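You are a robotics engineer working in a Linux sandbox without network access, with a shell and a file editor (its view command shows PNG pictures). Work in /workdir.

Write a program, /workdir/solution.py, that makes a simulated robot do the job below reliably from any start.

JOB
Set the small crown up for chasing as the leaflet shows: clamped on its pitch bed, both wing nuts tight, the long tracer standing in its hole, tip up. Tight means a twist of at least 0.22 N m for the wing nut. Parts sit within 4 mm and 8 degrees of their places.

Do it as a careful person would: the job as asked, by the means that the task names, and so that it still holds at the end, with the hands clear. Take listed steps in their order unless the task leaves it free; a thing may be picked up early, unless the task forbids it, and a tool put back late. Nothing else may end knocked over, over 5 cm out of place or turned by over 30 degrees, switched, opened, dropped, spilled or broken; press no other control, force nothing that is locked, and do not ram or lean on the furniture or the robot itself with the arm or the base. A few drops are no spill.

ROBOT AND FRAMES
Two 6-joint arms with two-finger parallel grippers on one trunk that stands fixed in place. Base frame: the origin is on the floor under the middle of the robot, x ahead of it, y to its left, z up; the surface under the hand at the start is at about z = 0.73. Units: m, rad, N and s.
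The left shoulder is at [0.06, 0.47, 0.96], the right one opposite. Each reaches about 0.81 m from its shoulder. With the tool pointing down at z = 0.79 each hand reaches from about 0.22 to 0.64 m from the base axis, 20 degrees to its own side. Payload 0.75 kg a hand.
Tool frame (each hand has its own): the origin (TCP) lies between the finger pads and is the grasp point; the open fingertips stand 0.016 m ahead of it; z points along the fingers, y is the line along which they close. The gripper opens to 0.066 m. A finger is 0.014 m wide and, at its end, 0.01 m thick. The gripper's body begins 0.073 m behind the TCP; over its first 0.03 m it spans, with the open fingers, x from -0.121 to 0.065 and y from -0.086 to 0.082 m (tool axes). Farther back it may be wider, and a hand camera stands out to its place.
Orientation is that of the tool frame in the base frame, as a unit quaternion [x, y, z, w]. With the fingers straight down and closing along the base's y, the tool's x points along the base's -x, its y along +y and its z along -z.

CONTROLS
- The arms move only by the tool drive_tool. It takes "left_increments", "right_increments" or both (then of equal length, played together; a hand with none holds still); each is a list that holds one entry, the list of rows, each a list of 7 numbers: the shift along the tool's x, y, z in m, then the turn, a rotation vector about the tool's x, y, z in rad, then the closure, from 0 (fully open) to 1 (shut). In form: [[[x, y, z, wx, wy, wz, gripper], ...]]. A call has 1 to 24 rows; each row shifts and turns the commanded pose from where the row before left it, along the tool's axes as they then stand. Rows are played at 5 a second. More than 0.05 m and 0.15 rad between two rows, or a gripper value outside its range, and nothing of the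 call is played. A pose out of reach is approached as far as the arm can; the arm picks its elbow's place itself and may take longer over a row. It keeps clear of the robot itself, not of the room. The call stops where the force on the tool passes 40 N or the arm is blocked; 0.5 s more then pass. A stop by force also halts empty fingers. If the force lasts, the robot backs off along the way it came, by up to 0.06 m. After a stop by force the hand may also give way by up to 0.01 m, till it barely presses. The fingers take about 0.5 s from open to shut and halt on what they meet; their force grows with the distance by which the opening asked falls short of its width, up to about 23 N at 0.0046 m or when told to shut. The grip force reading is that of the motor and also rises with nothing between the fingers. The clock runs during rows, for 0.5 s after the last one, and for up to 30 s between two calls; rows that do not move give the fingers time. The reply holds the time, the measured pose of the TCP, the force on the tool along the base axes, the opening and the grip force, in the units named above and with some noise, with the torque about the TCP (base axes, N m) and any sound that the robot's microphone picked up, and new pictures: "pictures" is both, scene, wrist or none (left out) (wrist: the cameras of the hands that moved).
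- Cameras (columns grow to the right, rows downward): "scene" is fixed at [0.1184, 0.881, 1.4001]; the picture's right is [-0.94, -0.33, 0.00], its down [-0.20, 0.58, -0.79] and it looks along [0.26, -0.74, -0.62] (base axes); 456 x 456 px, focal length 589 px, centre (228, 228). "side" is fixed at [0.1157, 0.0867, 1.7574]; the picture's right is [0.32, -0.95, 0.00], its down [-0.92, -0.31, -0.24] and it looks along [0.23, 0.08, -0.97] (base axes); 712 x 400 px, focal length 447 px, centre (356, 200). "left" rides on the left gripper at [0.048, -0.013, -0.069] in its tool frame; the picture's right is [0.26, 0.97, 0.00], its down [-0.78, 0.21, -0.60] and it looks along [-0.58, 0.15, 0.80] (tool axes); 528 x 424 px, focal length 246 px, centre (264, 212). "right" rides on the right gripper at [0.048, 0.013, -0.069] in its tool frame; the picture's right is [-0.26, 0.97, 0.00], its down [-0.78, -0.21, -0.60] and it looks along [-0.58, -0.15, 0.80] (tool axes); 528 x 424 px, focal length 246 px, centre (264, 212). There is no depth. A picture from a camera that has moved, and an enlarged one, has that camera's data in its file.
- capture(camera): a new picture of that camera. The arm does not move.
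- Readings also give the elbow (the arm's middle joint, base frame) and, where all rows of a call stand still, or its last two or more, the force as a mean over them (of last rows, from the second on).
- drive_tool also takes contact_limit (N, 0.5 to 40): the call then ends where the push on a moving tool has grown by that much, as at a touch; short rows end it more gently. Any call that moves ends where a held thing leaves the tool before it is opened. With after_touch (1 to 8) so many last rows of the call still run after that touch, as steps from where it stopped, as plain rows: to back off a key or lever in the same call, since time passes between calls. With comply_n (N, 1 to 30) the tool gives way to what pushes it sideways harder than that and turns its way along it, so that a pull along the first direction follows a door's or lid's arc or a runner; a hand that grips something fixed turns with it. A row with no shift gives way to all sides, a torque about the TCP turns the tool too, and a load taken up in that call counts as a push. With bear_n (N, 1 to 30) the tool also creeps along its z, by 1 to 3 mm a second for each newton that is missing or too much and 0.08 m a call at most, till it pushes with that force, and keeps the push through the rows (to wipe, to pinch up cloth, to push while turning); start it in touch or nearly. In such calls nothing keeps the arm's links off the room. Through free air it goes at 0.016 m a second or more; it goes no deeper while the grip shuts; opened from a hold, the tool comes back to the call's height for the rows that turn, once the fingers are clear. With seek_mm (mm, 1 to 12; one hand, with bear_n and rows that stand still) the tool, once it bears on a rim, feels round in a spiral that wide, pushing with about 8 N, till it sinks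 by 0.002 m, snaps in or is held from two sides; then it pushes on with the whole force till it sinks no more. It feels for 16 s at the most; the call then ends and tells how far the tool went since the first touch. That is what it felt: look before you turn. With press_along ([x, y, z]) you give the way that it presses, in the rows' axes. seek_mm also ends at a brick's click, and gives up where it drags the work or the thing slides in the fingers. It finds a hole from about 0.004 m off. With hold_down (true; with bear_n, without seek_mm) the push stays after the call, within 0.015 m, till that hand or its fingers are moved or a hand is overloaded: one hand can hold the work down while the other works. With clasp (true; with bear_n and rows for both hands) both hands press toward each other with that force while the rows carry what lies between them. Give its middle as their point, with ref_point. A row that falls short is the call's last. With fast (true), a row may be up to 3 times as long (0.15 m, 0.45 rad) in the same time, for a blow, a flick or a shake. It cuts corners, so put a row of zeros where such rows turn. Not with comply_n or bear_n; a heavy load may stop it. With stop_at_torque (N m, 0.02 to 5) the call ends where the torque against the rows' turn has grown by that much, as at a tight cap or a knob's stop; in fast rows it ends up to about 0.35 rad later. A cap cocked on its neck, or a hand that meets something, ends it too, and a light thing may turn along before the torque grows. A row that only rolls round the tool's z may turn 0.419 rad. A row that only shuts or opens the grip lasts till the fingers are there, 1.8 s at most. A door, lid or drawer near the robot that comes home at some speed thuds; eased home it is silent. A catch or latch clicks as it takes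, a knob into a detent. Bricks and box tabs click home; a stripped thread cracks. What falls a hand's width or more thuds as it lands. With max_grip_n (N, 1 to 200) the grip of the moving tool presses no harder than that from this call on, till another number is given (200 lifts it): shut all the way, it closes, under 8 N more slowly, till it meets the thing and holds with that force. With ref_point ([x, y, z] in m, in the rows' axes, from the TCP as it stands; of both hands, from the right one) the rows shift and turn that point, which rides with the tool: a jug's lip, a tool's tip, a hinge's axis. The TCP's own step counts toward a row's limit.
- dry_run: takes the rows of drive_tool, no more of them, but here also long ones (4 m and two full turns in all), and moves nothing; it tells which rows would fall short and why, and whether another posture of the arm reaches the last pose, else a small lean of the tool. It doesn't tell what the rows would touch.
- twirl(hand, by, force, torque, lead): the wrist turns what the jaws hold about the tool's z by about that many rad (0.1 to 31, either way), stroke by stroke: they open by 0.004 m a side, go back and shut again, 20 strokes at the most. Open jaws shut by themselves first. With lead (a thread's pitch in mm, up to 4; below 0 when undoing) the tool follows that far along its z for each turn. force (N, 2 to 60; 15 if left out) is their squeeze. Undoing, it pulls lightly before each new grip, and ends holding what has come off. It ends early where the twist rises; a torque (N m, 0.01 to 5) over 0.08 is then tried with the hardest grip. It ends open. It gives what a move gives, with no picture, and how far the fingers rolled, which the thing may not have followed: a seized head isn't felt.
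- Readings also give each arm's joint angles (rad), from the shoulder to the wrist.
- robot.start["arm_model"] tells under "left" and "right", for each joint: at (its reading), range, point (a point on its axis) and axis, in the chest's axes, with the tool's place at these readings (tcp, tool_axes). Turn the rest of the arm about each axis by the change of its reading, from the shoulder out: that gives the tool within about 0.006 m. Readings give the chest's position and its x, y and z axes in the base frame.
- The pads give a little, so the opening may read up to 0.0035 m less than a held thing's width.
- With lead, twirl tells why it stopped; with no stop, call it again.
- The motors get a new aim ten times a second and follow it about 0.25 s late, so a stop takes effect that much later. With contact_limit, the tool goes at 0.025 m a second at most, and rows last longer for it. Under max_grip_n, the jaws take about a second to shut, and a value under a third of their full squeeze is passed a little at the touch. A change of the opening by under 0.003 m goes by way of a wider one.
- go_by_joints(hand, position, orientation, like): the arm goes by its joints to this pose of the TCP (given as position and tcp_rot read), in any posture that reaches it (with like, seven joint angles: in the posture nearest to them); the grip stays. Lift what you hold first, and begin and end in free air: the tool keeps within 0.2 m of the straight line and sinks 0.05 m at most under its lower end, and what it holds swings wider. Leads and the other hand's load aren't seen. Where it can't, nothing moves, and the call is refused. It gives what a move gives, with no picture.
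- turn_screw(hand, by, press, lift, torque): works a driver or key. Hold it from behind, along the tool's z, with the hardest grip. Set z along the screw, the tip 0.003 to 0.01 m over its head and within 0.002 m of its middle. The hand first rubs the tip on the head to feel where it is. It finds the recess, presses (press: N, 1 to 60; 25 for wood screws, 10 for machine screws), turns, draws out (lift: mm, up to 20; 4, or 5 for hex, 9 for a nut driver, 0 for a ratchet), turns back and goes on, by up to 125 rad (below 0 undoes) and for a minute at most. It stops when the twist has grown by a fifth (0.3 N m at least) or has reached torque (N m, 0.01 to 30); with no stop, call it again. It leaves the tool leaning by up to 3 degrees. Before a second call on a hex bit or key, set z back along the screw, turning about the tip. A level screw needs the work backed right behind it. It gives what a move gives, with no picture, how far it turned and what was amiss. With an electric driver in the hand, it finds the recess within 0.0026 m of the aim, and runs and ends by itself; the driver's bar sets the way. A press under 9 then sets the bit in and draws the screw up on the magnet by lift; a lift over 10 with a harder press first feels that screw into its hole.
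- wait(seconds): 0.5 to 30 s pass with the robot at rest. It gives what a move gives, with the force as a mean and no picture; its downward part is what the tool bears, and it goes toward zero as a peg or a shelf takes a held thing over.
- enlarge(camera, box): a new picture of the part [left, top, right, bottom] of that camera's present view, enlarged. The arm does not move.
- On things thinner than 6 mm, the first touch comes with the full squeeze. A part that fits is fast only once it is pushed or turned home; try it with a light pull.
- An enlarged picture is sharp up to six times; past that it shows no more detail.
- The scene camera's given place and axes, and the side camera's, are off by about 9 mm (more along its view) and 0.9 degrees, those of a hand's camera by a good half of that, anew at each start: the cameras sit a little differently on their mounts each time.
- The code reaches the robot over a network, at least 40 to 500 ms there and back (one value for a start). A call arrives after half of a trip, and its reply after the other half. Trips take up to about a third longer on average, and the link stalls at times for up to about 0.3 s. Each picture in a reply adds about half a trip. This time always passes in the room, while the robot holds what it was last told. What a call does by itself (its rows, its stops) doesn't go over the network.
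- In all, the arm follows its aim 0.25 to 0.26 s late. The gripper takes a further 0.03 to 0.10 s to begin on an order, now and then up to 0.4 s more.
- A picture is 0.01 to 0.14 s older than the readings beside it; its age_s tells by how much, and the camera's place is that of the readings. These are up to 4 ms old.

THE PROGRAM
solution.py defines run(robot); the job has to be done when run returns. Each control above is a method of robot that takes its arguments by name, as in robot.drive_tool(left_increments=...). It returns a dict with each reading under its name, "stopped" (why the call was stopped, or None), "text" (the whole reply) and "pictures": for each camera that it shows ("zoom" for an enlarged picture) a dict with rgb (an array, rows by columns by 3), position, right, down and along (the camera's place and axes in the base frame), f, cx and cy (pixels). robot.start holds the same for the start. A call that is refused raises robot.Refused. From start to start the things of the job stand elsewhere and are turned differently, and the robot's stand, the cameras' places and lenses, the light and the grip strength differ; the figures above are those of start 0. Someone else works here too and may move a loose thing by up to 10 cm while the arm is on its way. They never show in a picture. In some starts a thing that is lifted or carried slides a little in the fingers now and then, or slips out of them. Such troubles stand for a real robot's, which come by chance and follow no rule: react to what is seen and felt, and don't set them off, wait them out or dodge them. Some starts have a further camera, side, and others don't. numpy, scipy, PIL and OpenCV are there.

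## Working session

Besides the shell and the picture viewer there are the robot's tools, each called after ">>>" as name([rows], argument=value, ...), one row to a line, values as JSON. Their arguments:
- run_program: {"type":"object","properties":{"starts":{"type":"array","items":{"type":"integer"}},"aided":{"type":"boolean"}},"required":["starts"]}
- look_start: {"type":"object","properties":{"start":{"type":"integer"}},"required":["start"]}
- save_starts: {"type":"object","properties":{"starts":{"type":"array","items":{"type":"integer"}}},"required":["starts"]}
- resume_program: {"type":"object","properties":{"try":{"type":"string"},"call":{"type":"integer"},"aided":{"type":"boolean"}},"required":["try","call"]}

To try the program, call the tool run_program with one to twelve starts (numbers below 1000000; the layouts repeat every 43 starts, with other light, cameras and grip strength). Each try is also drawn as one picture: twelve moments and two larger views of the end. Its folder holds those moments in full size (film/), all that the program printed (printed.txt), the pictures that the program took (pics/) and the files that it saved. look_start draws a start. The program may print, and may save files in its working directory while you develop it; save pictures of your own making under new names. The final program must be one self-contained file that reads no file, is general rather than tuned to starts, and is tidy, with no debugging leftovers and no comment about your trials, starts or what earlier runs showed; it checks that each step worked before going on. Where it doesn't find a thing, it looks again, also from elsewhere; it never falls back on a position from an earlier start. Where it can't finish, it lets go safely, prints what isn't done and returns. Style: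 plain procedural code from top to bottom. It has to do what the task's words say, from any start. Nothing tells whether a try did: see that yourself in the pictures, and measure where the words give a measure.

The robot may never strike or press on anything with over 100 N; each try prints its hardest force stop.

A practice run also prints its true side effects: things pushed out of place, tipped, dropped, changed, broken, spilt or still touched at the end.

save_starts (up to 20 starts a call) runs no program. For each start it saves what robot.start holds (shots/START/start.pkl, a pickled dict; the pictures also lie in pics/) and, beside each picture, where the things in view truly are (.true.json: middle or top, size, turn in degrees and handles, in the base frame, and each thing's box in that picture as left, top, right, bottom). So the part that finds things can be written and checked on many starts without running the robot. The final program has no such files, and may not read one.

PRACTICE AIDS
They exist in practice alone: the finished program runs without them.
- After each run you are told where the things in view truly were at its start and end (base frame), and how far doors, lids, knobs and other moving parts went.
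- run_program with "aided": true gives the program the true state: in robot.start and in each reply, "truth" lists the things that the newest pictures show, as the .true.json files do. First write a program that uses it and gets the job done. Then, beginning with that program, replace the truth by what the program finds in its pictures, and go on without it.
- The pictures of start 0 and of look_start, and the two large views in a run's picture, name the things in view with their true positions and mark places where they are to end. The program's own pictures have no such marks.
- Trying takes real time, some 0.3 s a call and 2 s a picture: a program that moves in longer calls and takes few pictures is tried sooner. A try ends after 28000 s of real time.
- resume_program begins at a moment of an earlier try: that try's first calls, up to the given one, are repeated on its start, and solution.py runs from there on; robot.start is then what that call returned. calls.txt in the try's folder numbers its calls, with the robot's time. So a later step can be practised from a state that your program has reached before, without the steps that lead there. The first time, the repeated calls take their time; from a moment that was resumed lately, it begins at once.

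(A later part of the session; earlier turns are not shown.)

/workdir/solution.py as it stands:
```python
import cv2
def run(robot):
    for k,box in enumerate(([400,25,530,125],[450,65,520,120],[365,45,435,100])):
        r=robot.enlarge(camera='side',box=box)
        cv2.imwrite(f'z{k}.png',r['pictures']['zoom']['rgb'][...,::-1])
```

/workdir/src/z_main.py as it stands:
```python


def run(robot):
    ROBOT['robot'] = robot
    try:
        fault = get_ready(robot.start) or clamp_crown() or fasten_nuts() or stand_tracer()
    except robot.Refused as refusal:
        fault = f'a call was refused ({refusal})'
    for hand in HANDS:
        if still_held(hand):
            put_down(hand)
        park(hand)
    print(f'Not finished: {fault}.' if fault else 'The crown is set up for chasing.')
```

```bash
cd /workdir; ls; cat build.sh; wc -l src/*.py; grep -c . plan_a.txt plan_b.txt; grep NONE plan_a.txt plan_b.txt; ps aux | grep python | head
```

```text
an1.py
an10.py
an11.py
an12.py
an13.py
an14.py
an15.py
an16.py
an17.py
an18.py
an19.py
an2.py
an20.py
an21.py
an22.py
an23.py
an24.py
an25.py
an26.py
an27.py
an28.py
an29.py
an3.py
an30.py
an31.py
an32.py
an33.py
an34.py
an35.py
an36.py
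an37.py
an38.py
an39.py
an4.py
an40.py
an41.py
an42.py
an43.py
an44.py
an5.py
an6.py
an7.py
an8.py
an9.py
ba.py
build.sh
cams.pkl
col.pkl
cs.pkl
dev.py
devlib.py
ed.py
exp
exp1.py
exp2.py
fing.pkl
fit0.py
kin.py
mont.py
o.txt
o1.txt
o2.txt
pics
plan_a.txt
plan_b.txt
plot.py
refine.py
runs
shots
solution.py
src
src_bak5
src_bak6
start0
tab.py
tab2.py
vis0.py
vw.py
#!/bin/bash
# usage: build.sh [main file]
cd /workdir; cat src/[a-y]_*.py ${@:-src/z_main.py} > solution.py
python3 -c "import ast;ast.parse(open('solution.py').read())" && wc -l solution.py
  149 src/a_geometry.py
   37 src/b_things.py
   96 src/c_fit.py
  142 src/d_arm.py
   77 src/e_room.py
  214 src/f_move.py
  194 src/g_look.py
   95 src/h_parts.py
  283 src/i_find.py
  117 src/j_plan.py
  189 src/k_handle.py
  107 src/l_nuts.py
   42 src/y_job.py
   13 src/z_main.py
 1755 total
plan_a.txt:217
plan_b.txt:93
plan_a.txt:   nut1  NONE 15.7s
plan_b.txt:23 nut2s [ 205. -256.] -93 NONE 18s
plan_b.txt:10 nut2s [196. -80.] 155 NONE 14s
plan_b.txt:37 nut2s [ 187. -326.] 162 NONE 16s
agent     6449  0.0  0.0   4320  2688 ?        S    12:11   0:00 grep python
```

```bash
cd /workdir; cat src/a_*.py src/b_*.py src/c_*.py src/d_*.py
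```

```text
"""Sets the small crown up for chasing: bed, crown, bar, two wing nuts, tracer.

All places are kept in the work frame: the origin lies on the board under the middle of the clamp's base, y points
from the square hole toward the studs and z points up. Shapes are written in mm, everything else in m and rad.
"""
import itertools

import cv2
import numpy as np
from scipy.spatial import ConvexHull
from scipy.spatial.transform import Rotation

MM = 0.001
DEG = np.pi / 180
HANDS = ('left', 'right')
SIDE = {'left': -1, 'right': 1}
OTHER = {'left': 'right', 'right': 'left'}


# ---------------------------------------------------------------- poses

def shift(x=0.0, y=0.0, z=0.0):
    pose = np.eye(4)
    pose[:3, 3] = x, y, z
    return pose


def spin(axis, angle):
    """The turn about x, y or z (axis 0, 1 or 2)."""
    pose = np.eye(4)
    i, j = (axis + 1) % 3, (axis + 2) % 3
    pose[i, i] = pose[j, j] = np.cos(angle)
    pose[j, i] = np.sin(angle)
    pose[i, j] = -pose[j, i]
    return pose


def to_pose(six):
    """The pose of a shift and a rotation vector."""
    pose = shift(*six[:3])
    pose[:3, :3] = cv2.Rodrigues(np.array(six[3:], float))[0]
    return pose


def to_six(pose):
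    return np.r_[pose[:3, 3], Rotation.from_matrix(pose[:3, :3]).as_rotvec()]


def inv(pose):
    return np.linalg.inv(pose)


def norm(vectors):
    return np.linalg.norm(vectors, axis=-1)


def unit(vectors):
    return vectors / (norm(vectors)[..., None] + 1e-12)


def apply(pose, points):
    return np.asarray(points) @ pose[:3, :3].T + pose[:3, 3]


def nudged(pose, six):
    """The pose shifted, and turned about its own origin, along the outer axes."""
    return shift(*pose[:3, 3]) @ to_pose(six) @ shift(*-pose[:3, 3]) @ pose


def between(start, end):
    """The nudge that leads from one pose to another."""
    return np.r_[end[:3, 3] - start[:3, 3], Rotation.from_matrix(end[:3, :3] @ start[:3, :3].T).as_rotvec()]


# ---------------------------------------------------------------- shapes

def solid(points, drawn=True):
    """The convex body round these points: its faces, and its edges with the normals of the two faces at each."""
    hull = ConvexHull(np.array(points, float) * MM)
    faces = hull.equations
    i, k = np.nonzero(hull.neighbors > np.arange(len(faces))[:, None])
    j = hull.neighbors[i, k]
    bend = (faces[i, :3] * faces[j, :3]).sum(1)
    ends = [hull.points[hull.simplices[i, (k + n) % 3]] for n in (1, 2)]
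    edges = np.stack(ends + [faces[i, :3], faces[j, :3]], 1)
    keep = (bend < 0.99999) & drawn
    return dict(faces=np.unique(faces.round(7), axis=0), edges=edges[keep], sharp=bend[keep] < 0.8,
                corners=hull.points[hull.vertices])


def block(xs, ys, zs, drawn=True):
    return solid([(x, y, z) for x in xs for y in ys for z in zs], drawn)


def circle(radius, z, x=0, y=0):
    angles = np.arange(24) * 15 * DEG
    return np.c_[x + 1.006 * radius * np.cos(angles), y + 1.006 * radius * np.sin(angles), np.full(24, z)]


def lathed(profile, x=0, y=0, drawn=True):
    return solid(np.vstack([circle(radius, z, x, y) for radius, z in profile]), drawn)


def rim(loop, normal=(0, 0, 1)):
    """The rim of a hole in a face."""
    loop = np.array(loop, float) * MM
    normals = np.tile(normal, (len(loop), 1))
    return dict(faces=None, edges=np.stack([loop, np.roll(loop, -1, 0), normals, normals], 1),
                sharp=np.ones(len(loop), bool), corners=loop)


def oblong(xs, ys, z):
    return [(xs[0], ys[0], z), (xs[1], ys[0], z), (xs[1], ys[1], z), (xs[0], ys[1], z)]


def behind(points, eye, shape, pose, margin=-0.0001):
    """Which of the points the shape hides from the eye."""
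    points, eye = apply(inv(pose), points), apply(inv(pose), eye)
    hidden = np.zeros(len(points), bool)
    for part in shape:
        faces = part['faces']
        if faces is not None:
            at_point = points @ faces[:, :3].T + faces[:, 3] - margin
            at_eye = faces[:, :3] @ eye + faces[:, 3] - margin
            crossing = at_point / (at_point - at_eye + 1e-15)
            enters = np.where(at_point > 0, np.where(at_eye < 0, crossing, 2), 0).max(1)
            leaves = np.where((at_point <= 0) & (at_eye > 0), crossing, 1).min(1)
            hidden |= enters < leaves
    return hidden


def outline(shape, pose, eye, spacing):
    """Points on the edges seen from the eye, about `spacing` rad apart, each with the way across the edge."""
    near = apply(inv(pose), eye)
    edges = np.concatenate([part['edges'] for part in shape])
    sharp = np.concatenate([part['sharp'] for part in shape])
    facing = ((near - edges[:, :1]) * edges[:, 2:]).sum(2) > 0
    edges = edges[(facing[:, 0] != facing[:, 1]) | (facing.all(1) & sharp)]
    along, sight = edges[:, 1] - edges[:, 0], near - edges[:, :2].mean(1)
    lengths = norm(np.cross(along, sight)) / (sight ** 2).sum(1) / spacing
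    ends = np.r_[0, np.cumsum(lengths)]
    steps = np.arange(0.5, ends[-1], max(1, ends[-1] / 4000))
    i = np.searchsorted(ends, steps) - 1
    points = edges[i, 0] + along[i] * ((steps - ends[i]) / lengths[i])[:, None]
    across = unit(np.cross(along[i], near - points))
    across *= np.where((across * (edges[i, 2] + edges[i, 3])).sum(1) < 0, -1, 1)[:, None]
    points, across = apply(pose, points), across @ pose[:3, :3].T
    seen = ~behind(points, eye, shape, pose)
    return points[seen], across[seen]


# ---------------------------------------------------------------- the things of the job

STUDS = ((-68.0, 46.0), (68.0, 46.0))
BASE = [block((-85, 85), (-120, 120), (8.1, 31.6)),
        block((-87, 87), (-122, 122), (0, 8.1), drawn=False),
        rim(oblong((-30.6, 30.6), (-32.7, 82.8), 31.7)),
        rim(oblong((-7.4, 7.4), (-92.4, -77.6), 31.7))]
BASE += [lathed(profile, x, y) for x, y in STUDS for profile in (
    ((11.8, 31.6), (11.8, 36.4)), ((7.8, 36.4), (7.8, 103.1)), ((3.95, 103.1), (3.95, 122.3), (2.95, 123.8)))]
BED = [block((-27.8, 27.8), (-54.8, 54.8), (0.3, 29.7))]
CROWN = [lathed(profile) for profile in (
    ((1, -47), (9, -43), (10.5, -41), (12.5, -37), (13, -35)),
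    ((13, -35), (18.5, -30), (21, -22), (20.5, -14), (19, -10)),
    ((19, -10), (21.5, -7), (20, -3)),
    ((20, -3), (24.5, 2), (28.7, 13), (29, 25), (28.5, 36), (27.5, 41), (24, 47)))]
BAR = [block((-82.5, 82.5), (-12, 12), (0, 11.7)), block((-25, 25), (-10, 10), (-3, 0), drawn=False),
       rim(circle(4.5, 11.8, -68.3)), rim(circle(4.5, 11.8, 68.3))]
WING = ((8.5, 3), (18.1, 8.1), (19.1, 10.1), (20.4, 18.4), (19.4, 20.9), (16.7, 21.9), (13, 21.9), (11, 20.6), (7, 12))
NUT = [lathed(((9.35, 0), (7.4, 12.1))), rim(circle(4.35, 12.2))]
NUT += [solid([(side * r, y, z) for r, z in WING for y in (-1.9, 1.9)]) for side in (-1, 1)]
TRACER = [block((-4.9, 4.9), (-4.9, 4.9), (-47.3, 26)),
          solid(oblong((-4.9, 4.9), (-4.9, 4.9), 26) + oblong((-0.4, 0.4), (-4.6, 4.6), 47.7))]
BOARD_X, BOARD_Y, TABLE_Z = (-150, 220), (-370, 370), -15
STANDS = [block((x - 5, x + 5), (-210, -170), (0, 12)) for x in (-25, 65)]
STANDS += [block((x - 4, x + 4), (-307, -263), (0, 18)) for x in (107, 152)]
STANDS += [block((-75, -5), (y - 5, y + 5), (0, 20)) for y in (228.5, 279)]

FINGER = [[(x, y, z) for z, xs, ys in sections for x in xs for y in ys] for sections in (
    ((16, (-1.3, 8.7), (0, 1.4)), (-28, (-19, 16), (3, 21))),
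    ((-28, (-19, 16), (3, 22)), (-58, (-31, 26), (4, 27))))]
FINGERS = [[solid(np.array(piece) * (1, side, 1)) for piece in FINGER] for side in (-1, 1)]


def fingers_at(pose, gap):
    return [(shape, pose @ shift(y=side * gap / 2)) for side, shape in zip((-1, 1), FINGERS)]


# ---------------------------------------------------------------- fitting shapes to pictures

def project(view, points):
    local = apply(inv(view['camera']), points)
    depth = np.maximum(local[..., 2:], 0.001)
    return local[..., :2] / depth * view['f'] + view['centre']


def sample(image, pixels):
    pixels = pixels.astype(np.float32)
    return cv2.remap(image, pixels[..., 0], pixels[..., 1], cv2.INTER_LINEAR, borderMode=cv2.BORDER_REPLICATE)


def make_view(picture, camera):
    """A picture made ready for fitting: its brightness and two colour differences, and the camera's pose."""
    rgb = cv2.GaussianBlur(picture['rgb'].astype(np.float32), (0, 0), 0.7)
    mix = np.float32([[0.33, 0.33, 0.33], [1.2, -1.2, 0], [0.6, 0.6, -1.2]])
    return dict(rgb=rgb, tones=rgb @ mix.T, f=picture['f'], camera=camera, hiding=[],
                centre=np.array([picture['cx'], picture['cy']]) - 0.5)


def in_sight(view, points, border=2):
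    """Which of the points lie in the picture with nothing known in front of them."""
    pixels = project(view, points)
    seen = ((pixels > border) & (pixels < np.array(view['rgb'].shape[1::-1]) - border - 1)).all(1)
    for shape, pose in view['hiding']:
        seen[seen] = ~behind(points[seen], view['camera'][:3, 3], shape, pose, 0.0006)
    return seen


def edge_points(view, shape, pose, spacing=4):
    """The shape's visible edge points, their pixels, their normals there, and how a nudge moves them along these."""
    camera = view['camera']
    points, across = outline(shape, pose, camera[:3, 3], spacing / view['f'])
    seen = in_sight(view, points)
    points, across = points[seen], across[seen]
    flat = across @ camera[:3, :2]
    scale = view['f'] / ((points - camera[:3, 3]) @ camera[:3, 2]) / norm(flat)
    slopes = np.c_[across, np.cross(points - pose[:3, 3], across)] * scale[:, None]
    return project(view, points), unit(flat), slopes


def edge_peaks(view, pixels, normals, reach):
    """The places and strengths of the picture's edges within reach (px) across each edge point."""
    steps = np.arange(-reach - 1, reach + 1.1, 0.5)
    profile = sample(view['tones'], pixels[:, None] + normals[:, None] * steps[:, None])
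    change = norm(profile[:, 2:] - profile[:, :-2])
    before, here, after = change[:, :-2], change[:, 1:-1], change[:, 2:]
    peak = (here >= before) & (here > after)
    places = steps[2:-2] + peak * 0.25 * (before - after) / np.minimum(before - 2 * here + after, -1e-6)
    return places, peak * here ** 2 / (here ** 2 + 8 ** 2)


def fit(view, shape, pose, spread, reaches):
    """Moves the shape, within the covariance `spread`, onto the edges in the view.

    Returns its pose, the share of its visible edges that were found (overall, and in the worst direction), and what
    the picture tells of the pose (information).
    """
    prior, total = np.linalg.inv(spread), np.zeros(6)
    for reach in reaches:
        pixels, normals, slopes = edge_points(view, shape, pose)
        if len(pixels) < 12:
            return pose, (0.0, 0.0), np.zeros((6, 6))
        places, strengths = edge_peaks(view, pixels, normals, reach)
        step = np.zeros(6)
        for width in np.geomspace(reach / 2, max(reach / 6, 0.6), 7):
            weights = strengths * np.exp(-0.5 * ((places - (slopes @ step)[:, None]) / width) ** 2)
            support = weights.sum(1)
            offsets = (weights * places).sum(1) / (support + 1e-9)
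            support = support / (support + 0.15)
            weighted = slopes.T * support / (8 * width ** 2)
            step = np.linalg.solve(weighted @ slopes + prior, weighted @ offsets - prior @ total)
        pose, total = nudged(pose, step), total + step
    shares = np.linalg.solve(normals.T @ normals + 0.5 * np.eye(2), normals.T * support @ normals)
    return pose, (support.mean(), np.linalg.eigvals(shares).real.min()), weighted @ slopes


def best_slide(view, shape, pose, reach):
    """The slide of the shape's outline over the picture, up to `reach` px, that meets most edges, and its score."""
    if 'edges' not in view:
        dx, dy = (cv2.Sobel(view['tones'], -1, *order) / 8 for order in ((1, 0), (0, 1)))
        change = np.stack([norm(dx * np.cos(a) + dy * np.sin(a)) for a in np.arange(8) * np.pi / 8])
        aligned = (change / (change.max(0) + 1e-6)) ** 4 * change ** 2 / (change ** 2 + 8 ** 2)
        view['edges'] = np.pad([cv2.GaussianBlur(layer, (0, 0), 1.0) for layer in aligned],
                               ((0, 0), (80, 80), (80, 80)), constant_values=0.1)
    pixels, normals, _ = edge_points(view, shape, pose)
    if len(pixels) < 8:
        return np.zeros(2), 0.0
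    layers = np.round(np.arctan2(normals[:, 1], normals[:, 0]) / np.pi * 8).astype(int) % 8
    votes = sum(view['edges'][layer, v - reach:v + reach + 1, u - reach:u + reach + 1]
                for layer, (u, v) in zip(layers, np.round(pixels).astype(int) + 80)) / len(pixels)
    v, u = np.unravel_index(votes.argmax(), votes.shape)
    return np.array([u - reach, v - reach]), votes.max()


# ---------------------------------------------------------------- the arms: kinematics and calibration

UPPER, CRANK, FOREARM, WRIST = 0.3, 0.06, 0.3, 0.2
LOWEST = np.array([-2.9, -1.7, 0.45, -2.85, 0.25, -2.92])
HIGHEST = np.array([2.9, 1.22, 2.95, 2.85, 2.1, 2.92])
DOWN = np.diag([-1.0, 1, -1, 1])
# How far off may be: the six joints' zeros, the hand's camera on its mount, and the arm's foot in the work frame.
DOUBT = np.r_[0.06, 0.01, 0.01, 0.05, 0.04, 0.04, [0.006] * 3, [0.009] * 3, 0.03, 0.03, 0.006, 0.001, 0.001]
WOBBLE = np.diag([0.0004] * 3 + [0.0015] * 3) ** 2

ARMS = {}
NOW = {}


def links(hand, angles):
    """The frames of the six joints and of the tool, from the shoulder."""
    side = SIDE[hand]
    frames = [spin(2, side * angles[0])]
    for step in (spin(1, angles[1]), shift(CRANK, 0, UPPER) @ spin(1, angles[2]),
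                 shift(z=FOREARM) @ spin(2, side * angles[3]), spin(1, angles[4]), spin(2, side * angles[5]),
                 shift(z=WRIST)):
        frames.append(frames[-1] @ step)
    return frames


def solve_angles(hand, poses):
    """The joint angles that bring the tool to poses given from the shoulder; the arm is straight where too far."""
    wrist = poses[..., :3, 3] - WRIST * poses[..., :3, 2]
    upper, crank = np.hypot(UPPER, CRANK), np.arctan2(CRANK, UPPER)
    bend = np.arccos(np.clip((norm(wrist) ** 2 - upper ** 2 - FOREARM ** 2) / (2 * upper * FOREARM), -1, 1))
    heading = np.arctan2(wrist[..., 1], wrist[..., 0])
    lean = (np.arctan2(norm(wrist[..., :2]), wrist[..., 2])
            - np.arctan2(FOREARM * np.sin(bend), upper + FOREARM * np.cos(bend)))
    forearm = Rotation.from_euler('ZY', np.stack([heading, lean + bend], -1).reshape(-1, 2)).as_matrix()
    rest = forearm.reshape(poses[..., :3, :3].shape).swapaxes(-1, -2) @ poses[..., :3, :3]
    side = SIDE[hand]
    return np.stack([side * heading, lean - crank, bend + crank, side * np.arctan2(rest[..., 1, 2], rest[..., 0, 2]),
                     np.arccos(np.clip(rest[..., 2, 2], -1, 1)), side * np.arctan2(rest[..., 2, 1], -rest[..., 2, 0])],
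                    -1)


def read_angles(hand):
    return np.array(NOW[hand + '_joint angles'])[[0, 1, 3, 4, 5, 6]]


def read_tool(hand):
    """The tool's pose as the motors tell it, from the shoulder."""
    pose = shift(*(NOW[hand + '_position'] - ARMS[hand]['shoulder']))
    pose[:3, :3] = Rotation.from_quat(NOW[hand + '_tcp_rot']).as_matrix()
    return pose


def read_camera(hand, picture):
    pose = shift(*(picture['position'] - ARMS[hand]['shoulder']))
    pose[:3, :3] = Rotation.from_matrix(np.array([picture[k] for k in ('right', 'down', 'along')]).T).as_matrix()
    return pose


def foot(hand, errors):
    return nudged(ARMS[hand]['foot'], np.r_[errors[12:], 0])


def heading(hand, place):
    """The way from the arm's shoulder to a place, as an angle in the work frame."""
    x, y = np.asarray(place)[:2] - ARMS[hand]['foot'][:2, 3]
    return np.arctan2(y, x)


def true_tool(hand, angles):
    """Where the tool truly is, in the work frame, when the joints read these angles."""
    errors = ARMS[hand]['errors']
    return foot(hand, errors) @ links(hand, angles + errors[:6])[-1]


def tool(hand):
    angles = read_angles(hand)
    return true_tool(hand, angles) @ inv(links(hand, angles)[-1]) @ read_tool(hand)


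def angles_for(hand, poses):
    """The joint readings at which the tool truly has these poses in the work frame."""
    errors = ARMS[hand]['errors']
    return solve_angles(hand, inv(foot(hand, errors)) @ poses) - errors[:6]


def in_range(angles):
    return ((angles > LOWEST) & (angles < HIGHEST)).all(-1)


def mount(hand):
    """The hand's camera in the tool's frame."""
    return ARMS[hand]['mount'] @ to_pose(ARMS[hand]['errors'][6:12])


def true_camera(hand, shot, errors):
    """The camera's true pose for a shot: the joint readings, and the camera as read in the tool's frame at them."""
    angles, camera = shot
    return foot(hand, errors) @ links(hand, angles + errors[:6])[-1] @ camera @ to_pose(errors[6:12])


def camera_slopes(hand, shot):
    """The camera's pose, and how each of the arm's errors moves it, as a motion about the work frame's origin."""
    errors = ARMS[hand]['errors']
    camera = true_camera(hand, shot, errors)
    moves = [true_camera(hand, shot, errors + step) @ inv(camera) for step in np.eye(len(errors)) * 1e-6]
    return camera, np.array([[*move[:3, 3], move[2, 1], move[0, 2], move[1, 0]] for move in moves]).T / 1e-6


def learn_errors(hand):
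    """Finds the arm's errors from all its sightings of the base."""
    arm = ARMS[hand]
    for turn in range(2):
        information, pull = np.diag(DOUBT ** -2), -arm['errors'] / DOUBT ** 2
        for shot, seen, weight in arm['sightings']:
            camera, slopes = camera_slopes(hand, shot)
            miss = to_six(seen @ inv(camera))
            if turn:
                weight = weight / (1 + (miss @ weight @ miss / 25) ** 2)
            information, pull = information + slopes.T @ weight @ slopes, pull + slopes.T @ weight @ miss
        arm['spread'] = np.linalg.inv(information)
        arm['errors'] = arm['errors'] + arm['spread'] @ pull


def note_sighting(hand, shot, seen, information):
    weight = np.linalg.inv(np.linalg.inv(information + 1e-3 * np.eye(6)) + WOBBLE)
    sightings = ARMS[hand]['sightings']
    sightings.append((shot, seen, weight))
    del sightings[12:-12]
    learn_errors(hand)


def set_up_arms(start):
    NOW.update(start)
    for hand in HANDS:
        ARMS[hand] = arm = dict(shoulder=start['chest position'] + np.array([0.06, -0.47 * SIDE[hand], 0]),
                                errors=np.zeros(len(DOUBT)), spread=np.diag(DOUBT ** 2), sightings=[],
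                                grip=0.0, held=None, trim=np.zeros(6), adrift=True)
        arm['foot'] = shift(*arm['shoulder'])
        arm['aim'] = read_tool(hand)
        arm['mount'] = inv(read_tool(hand)) @ read_camera(hand, start['pictures'][hand])
```

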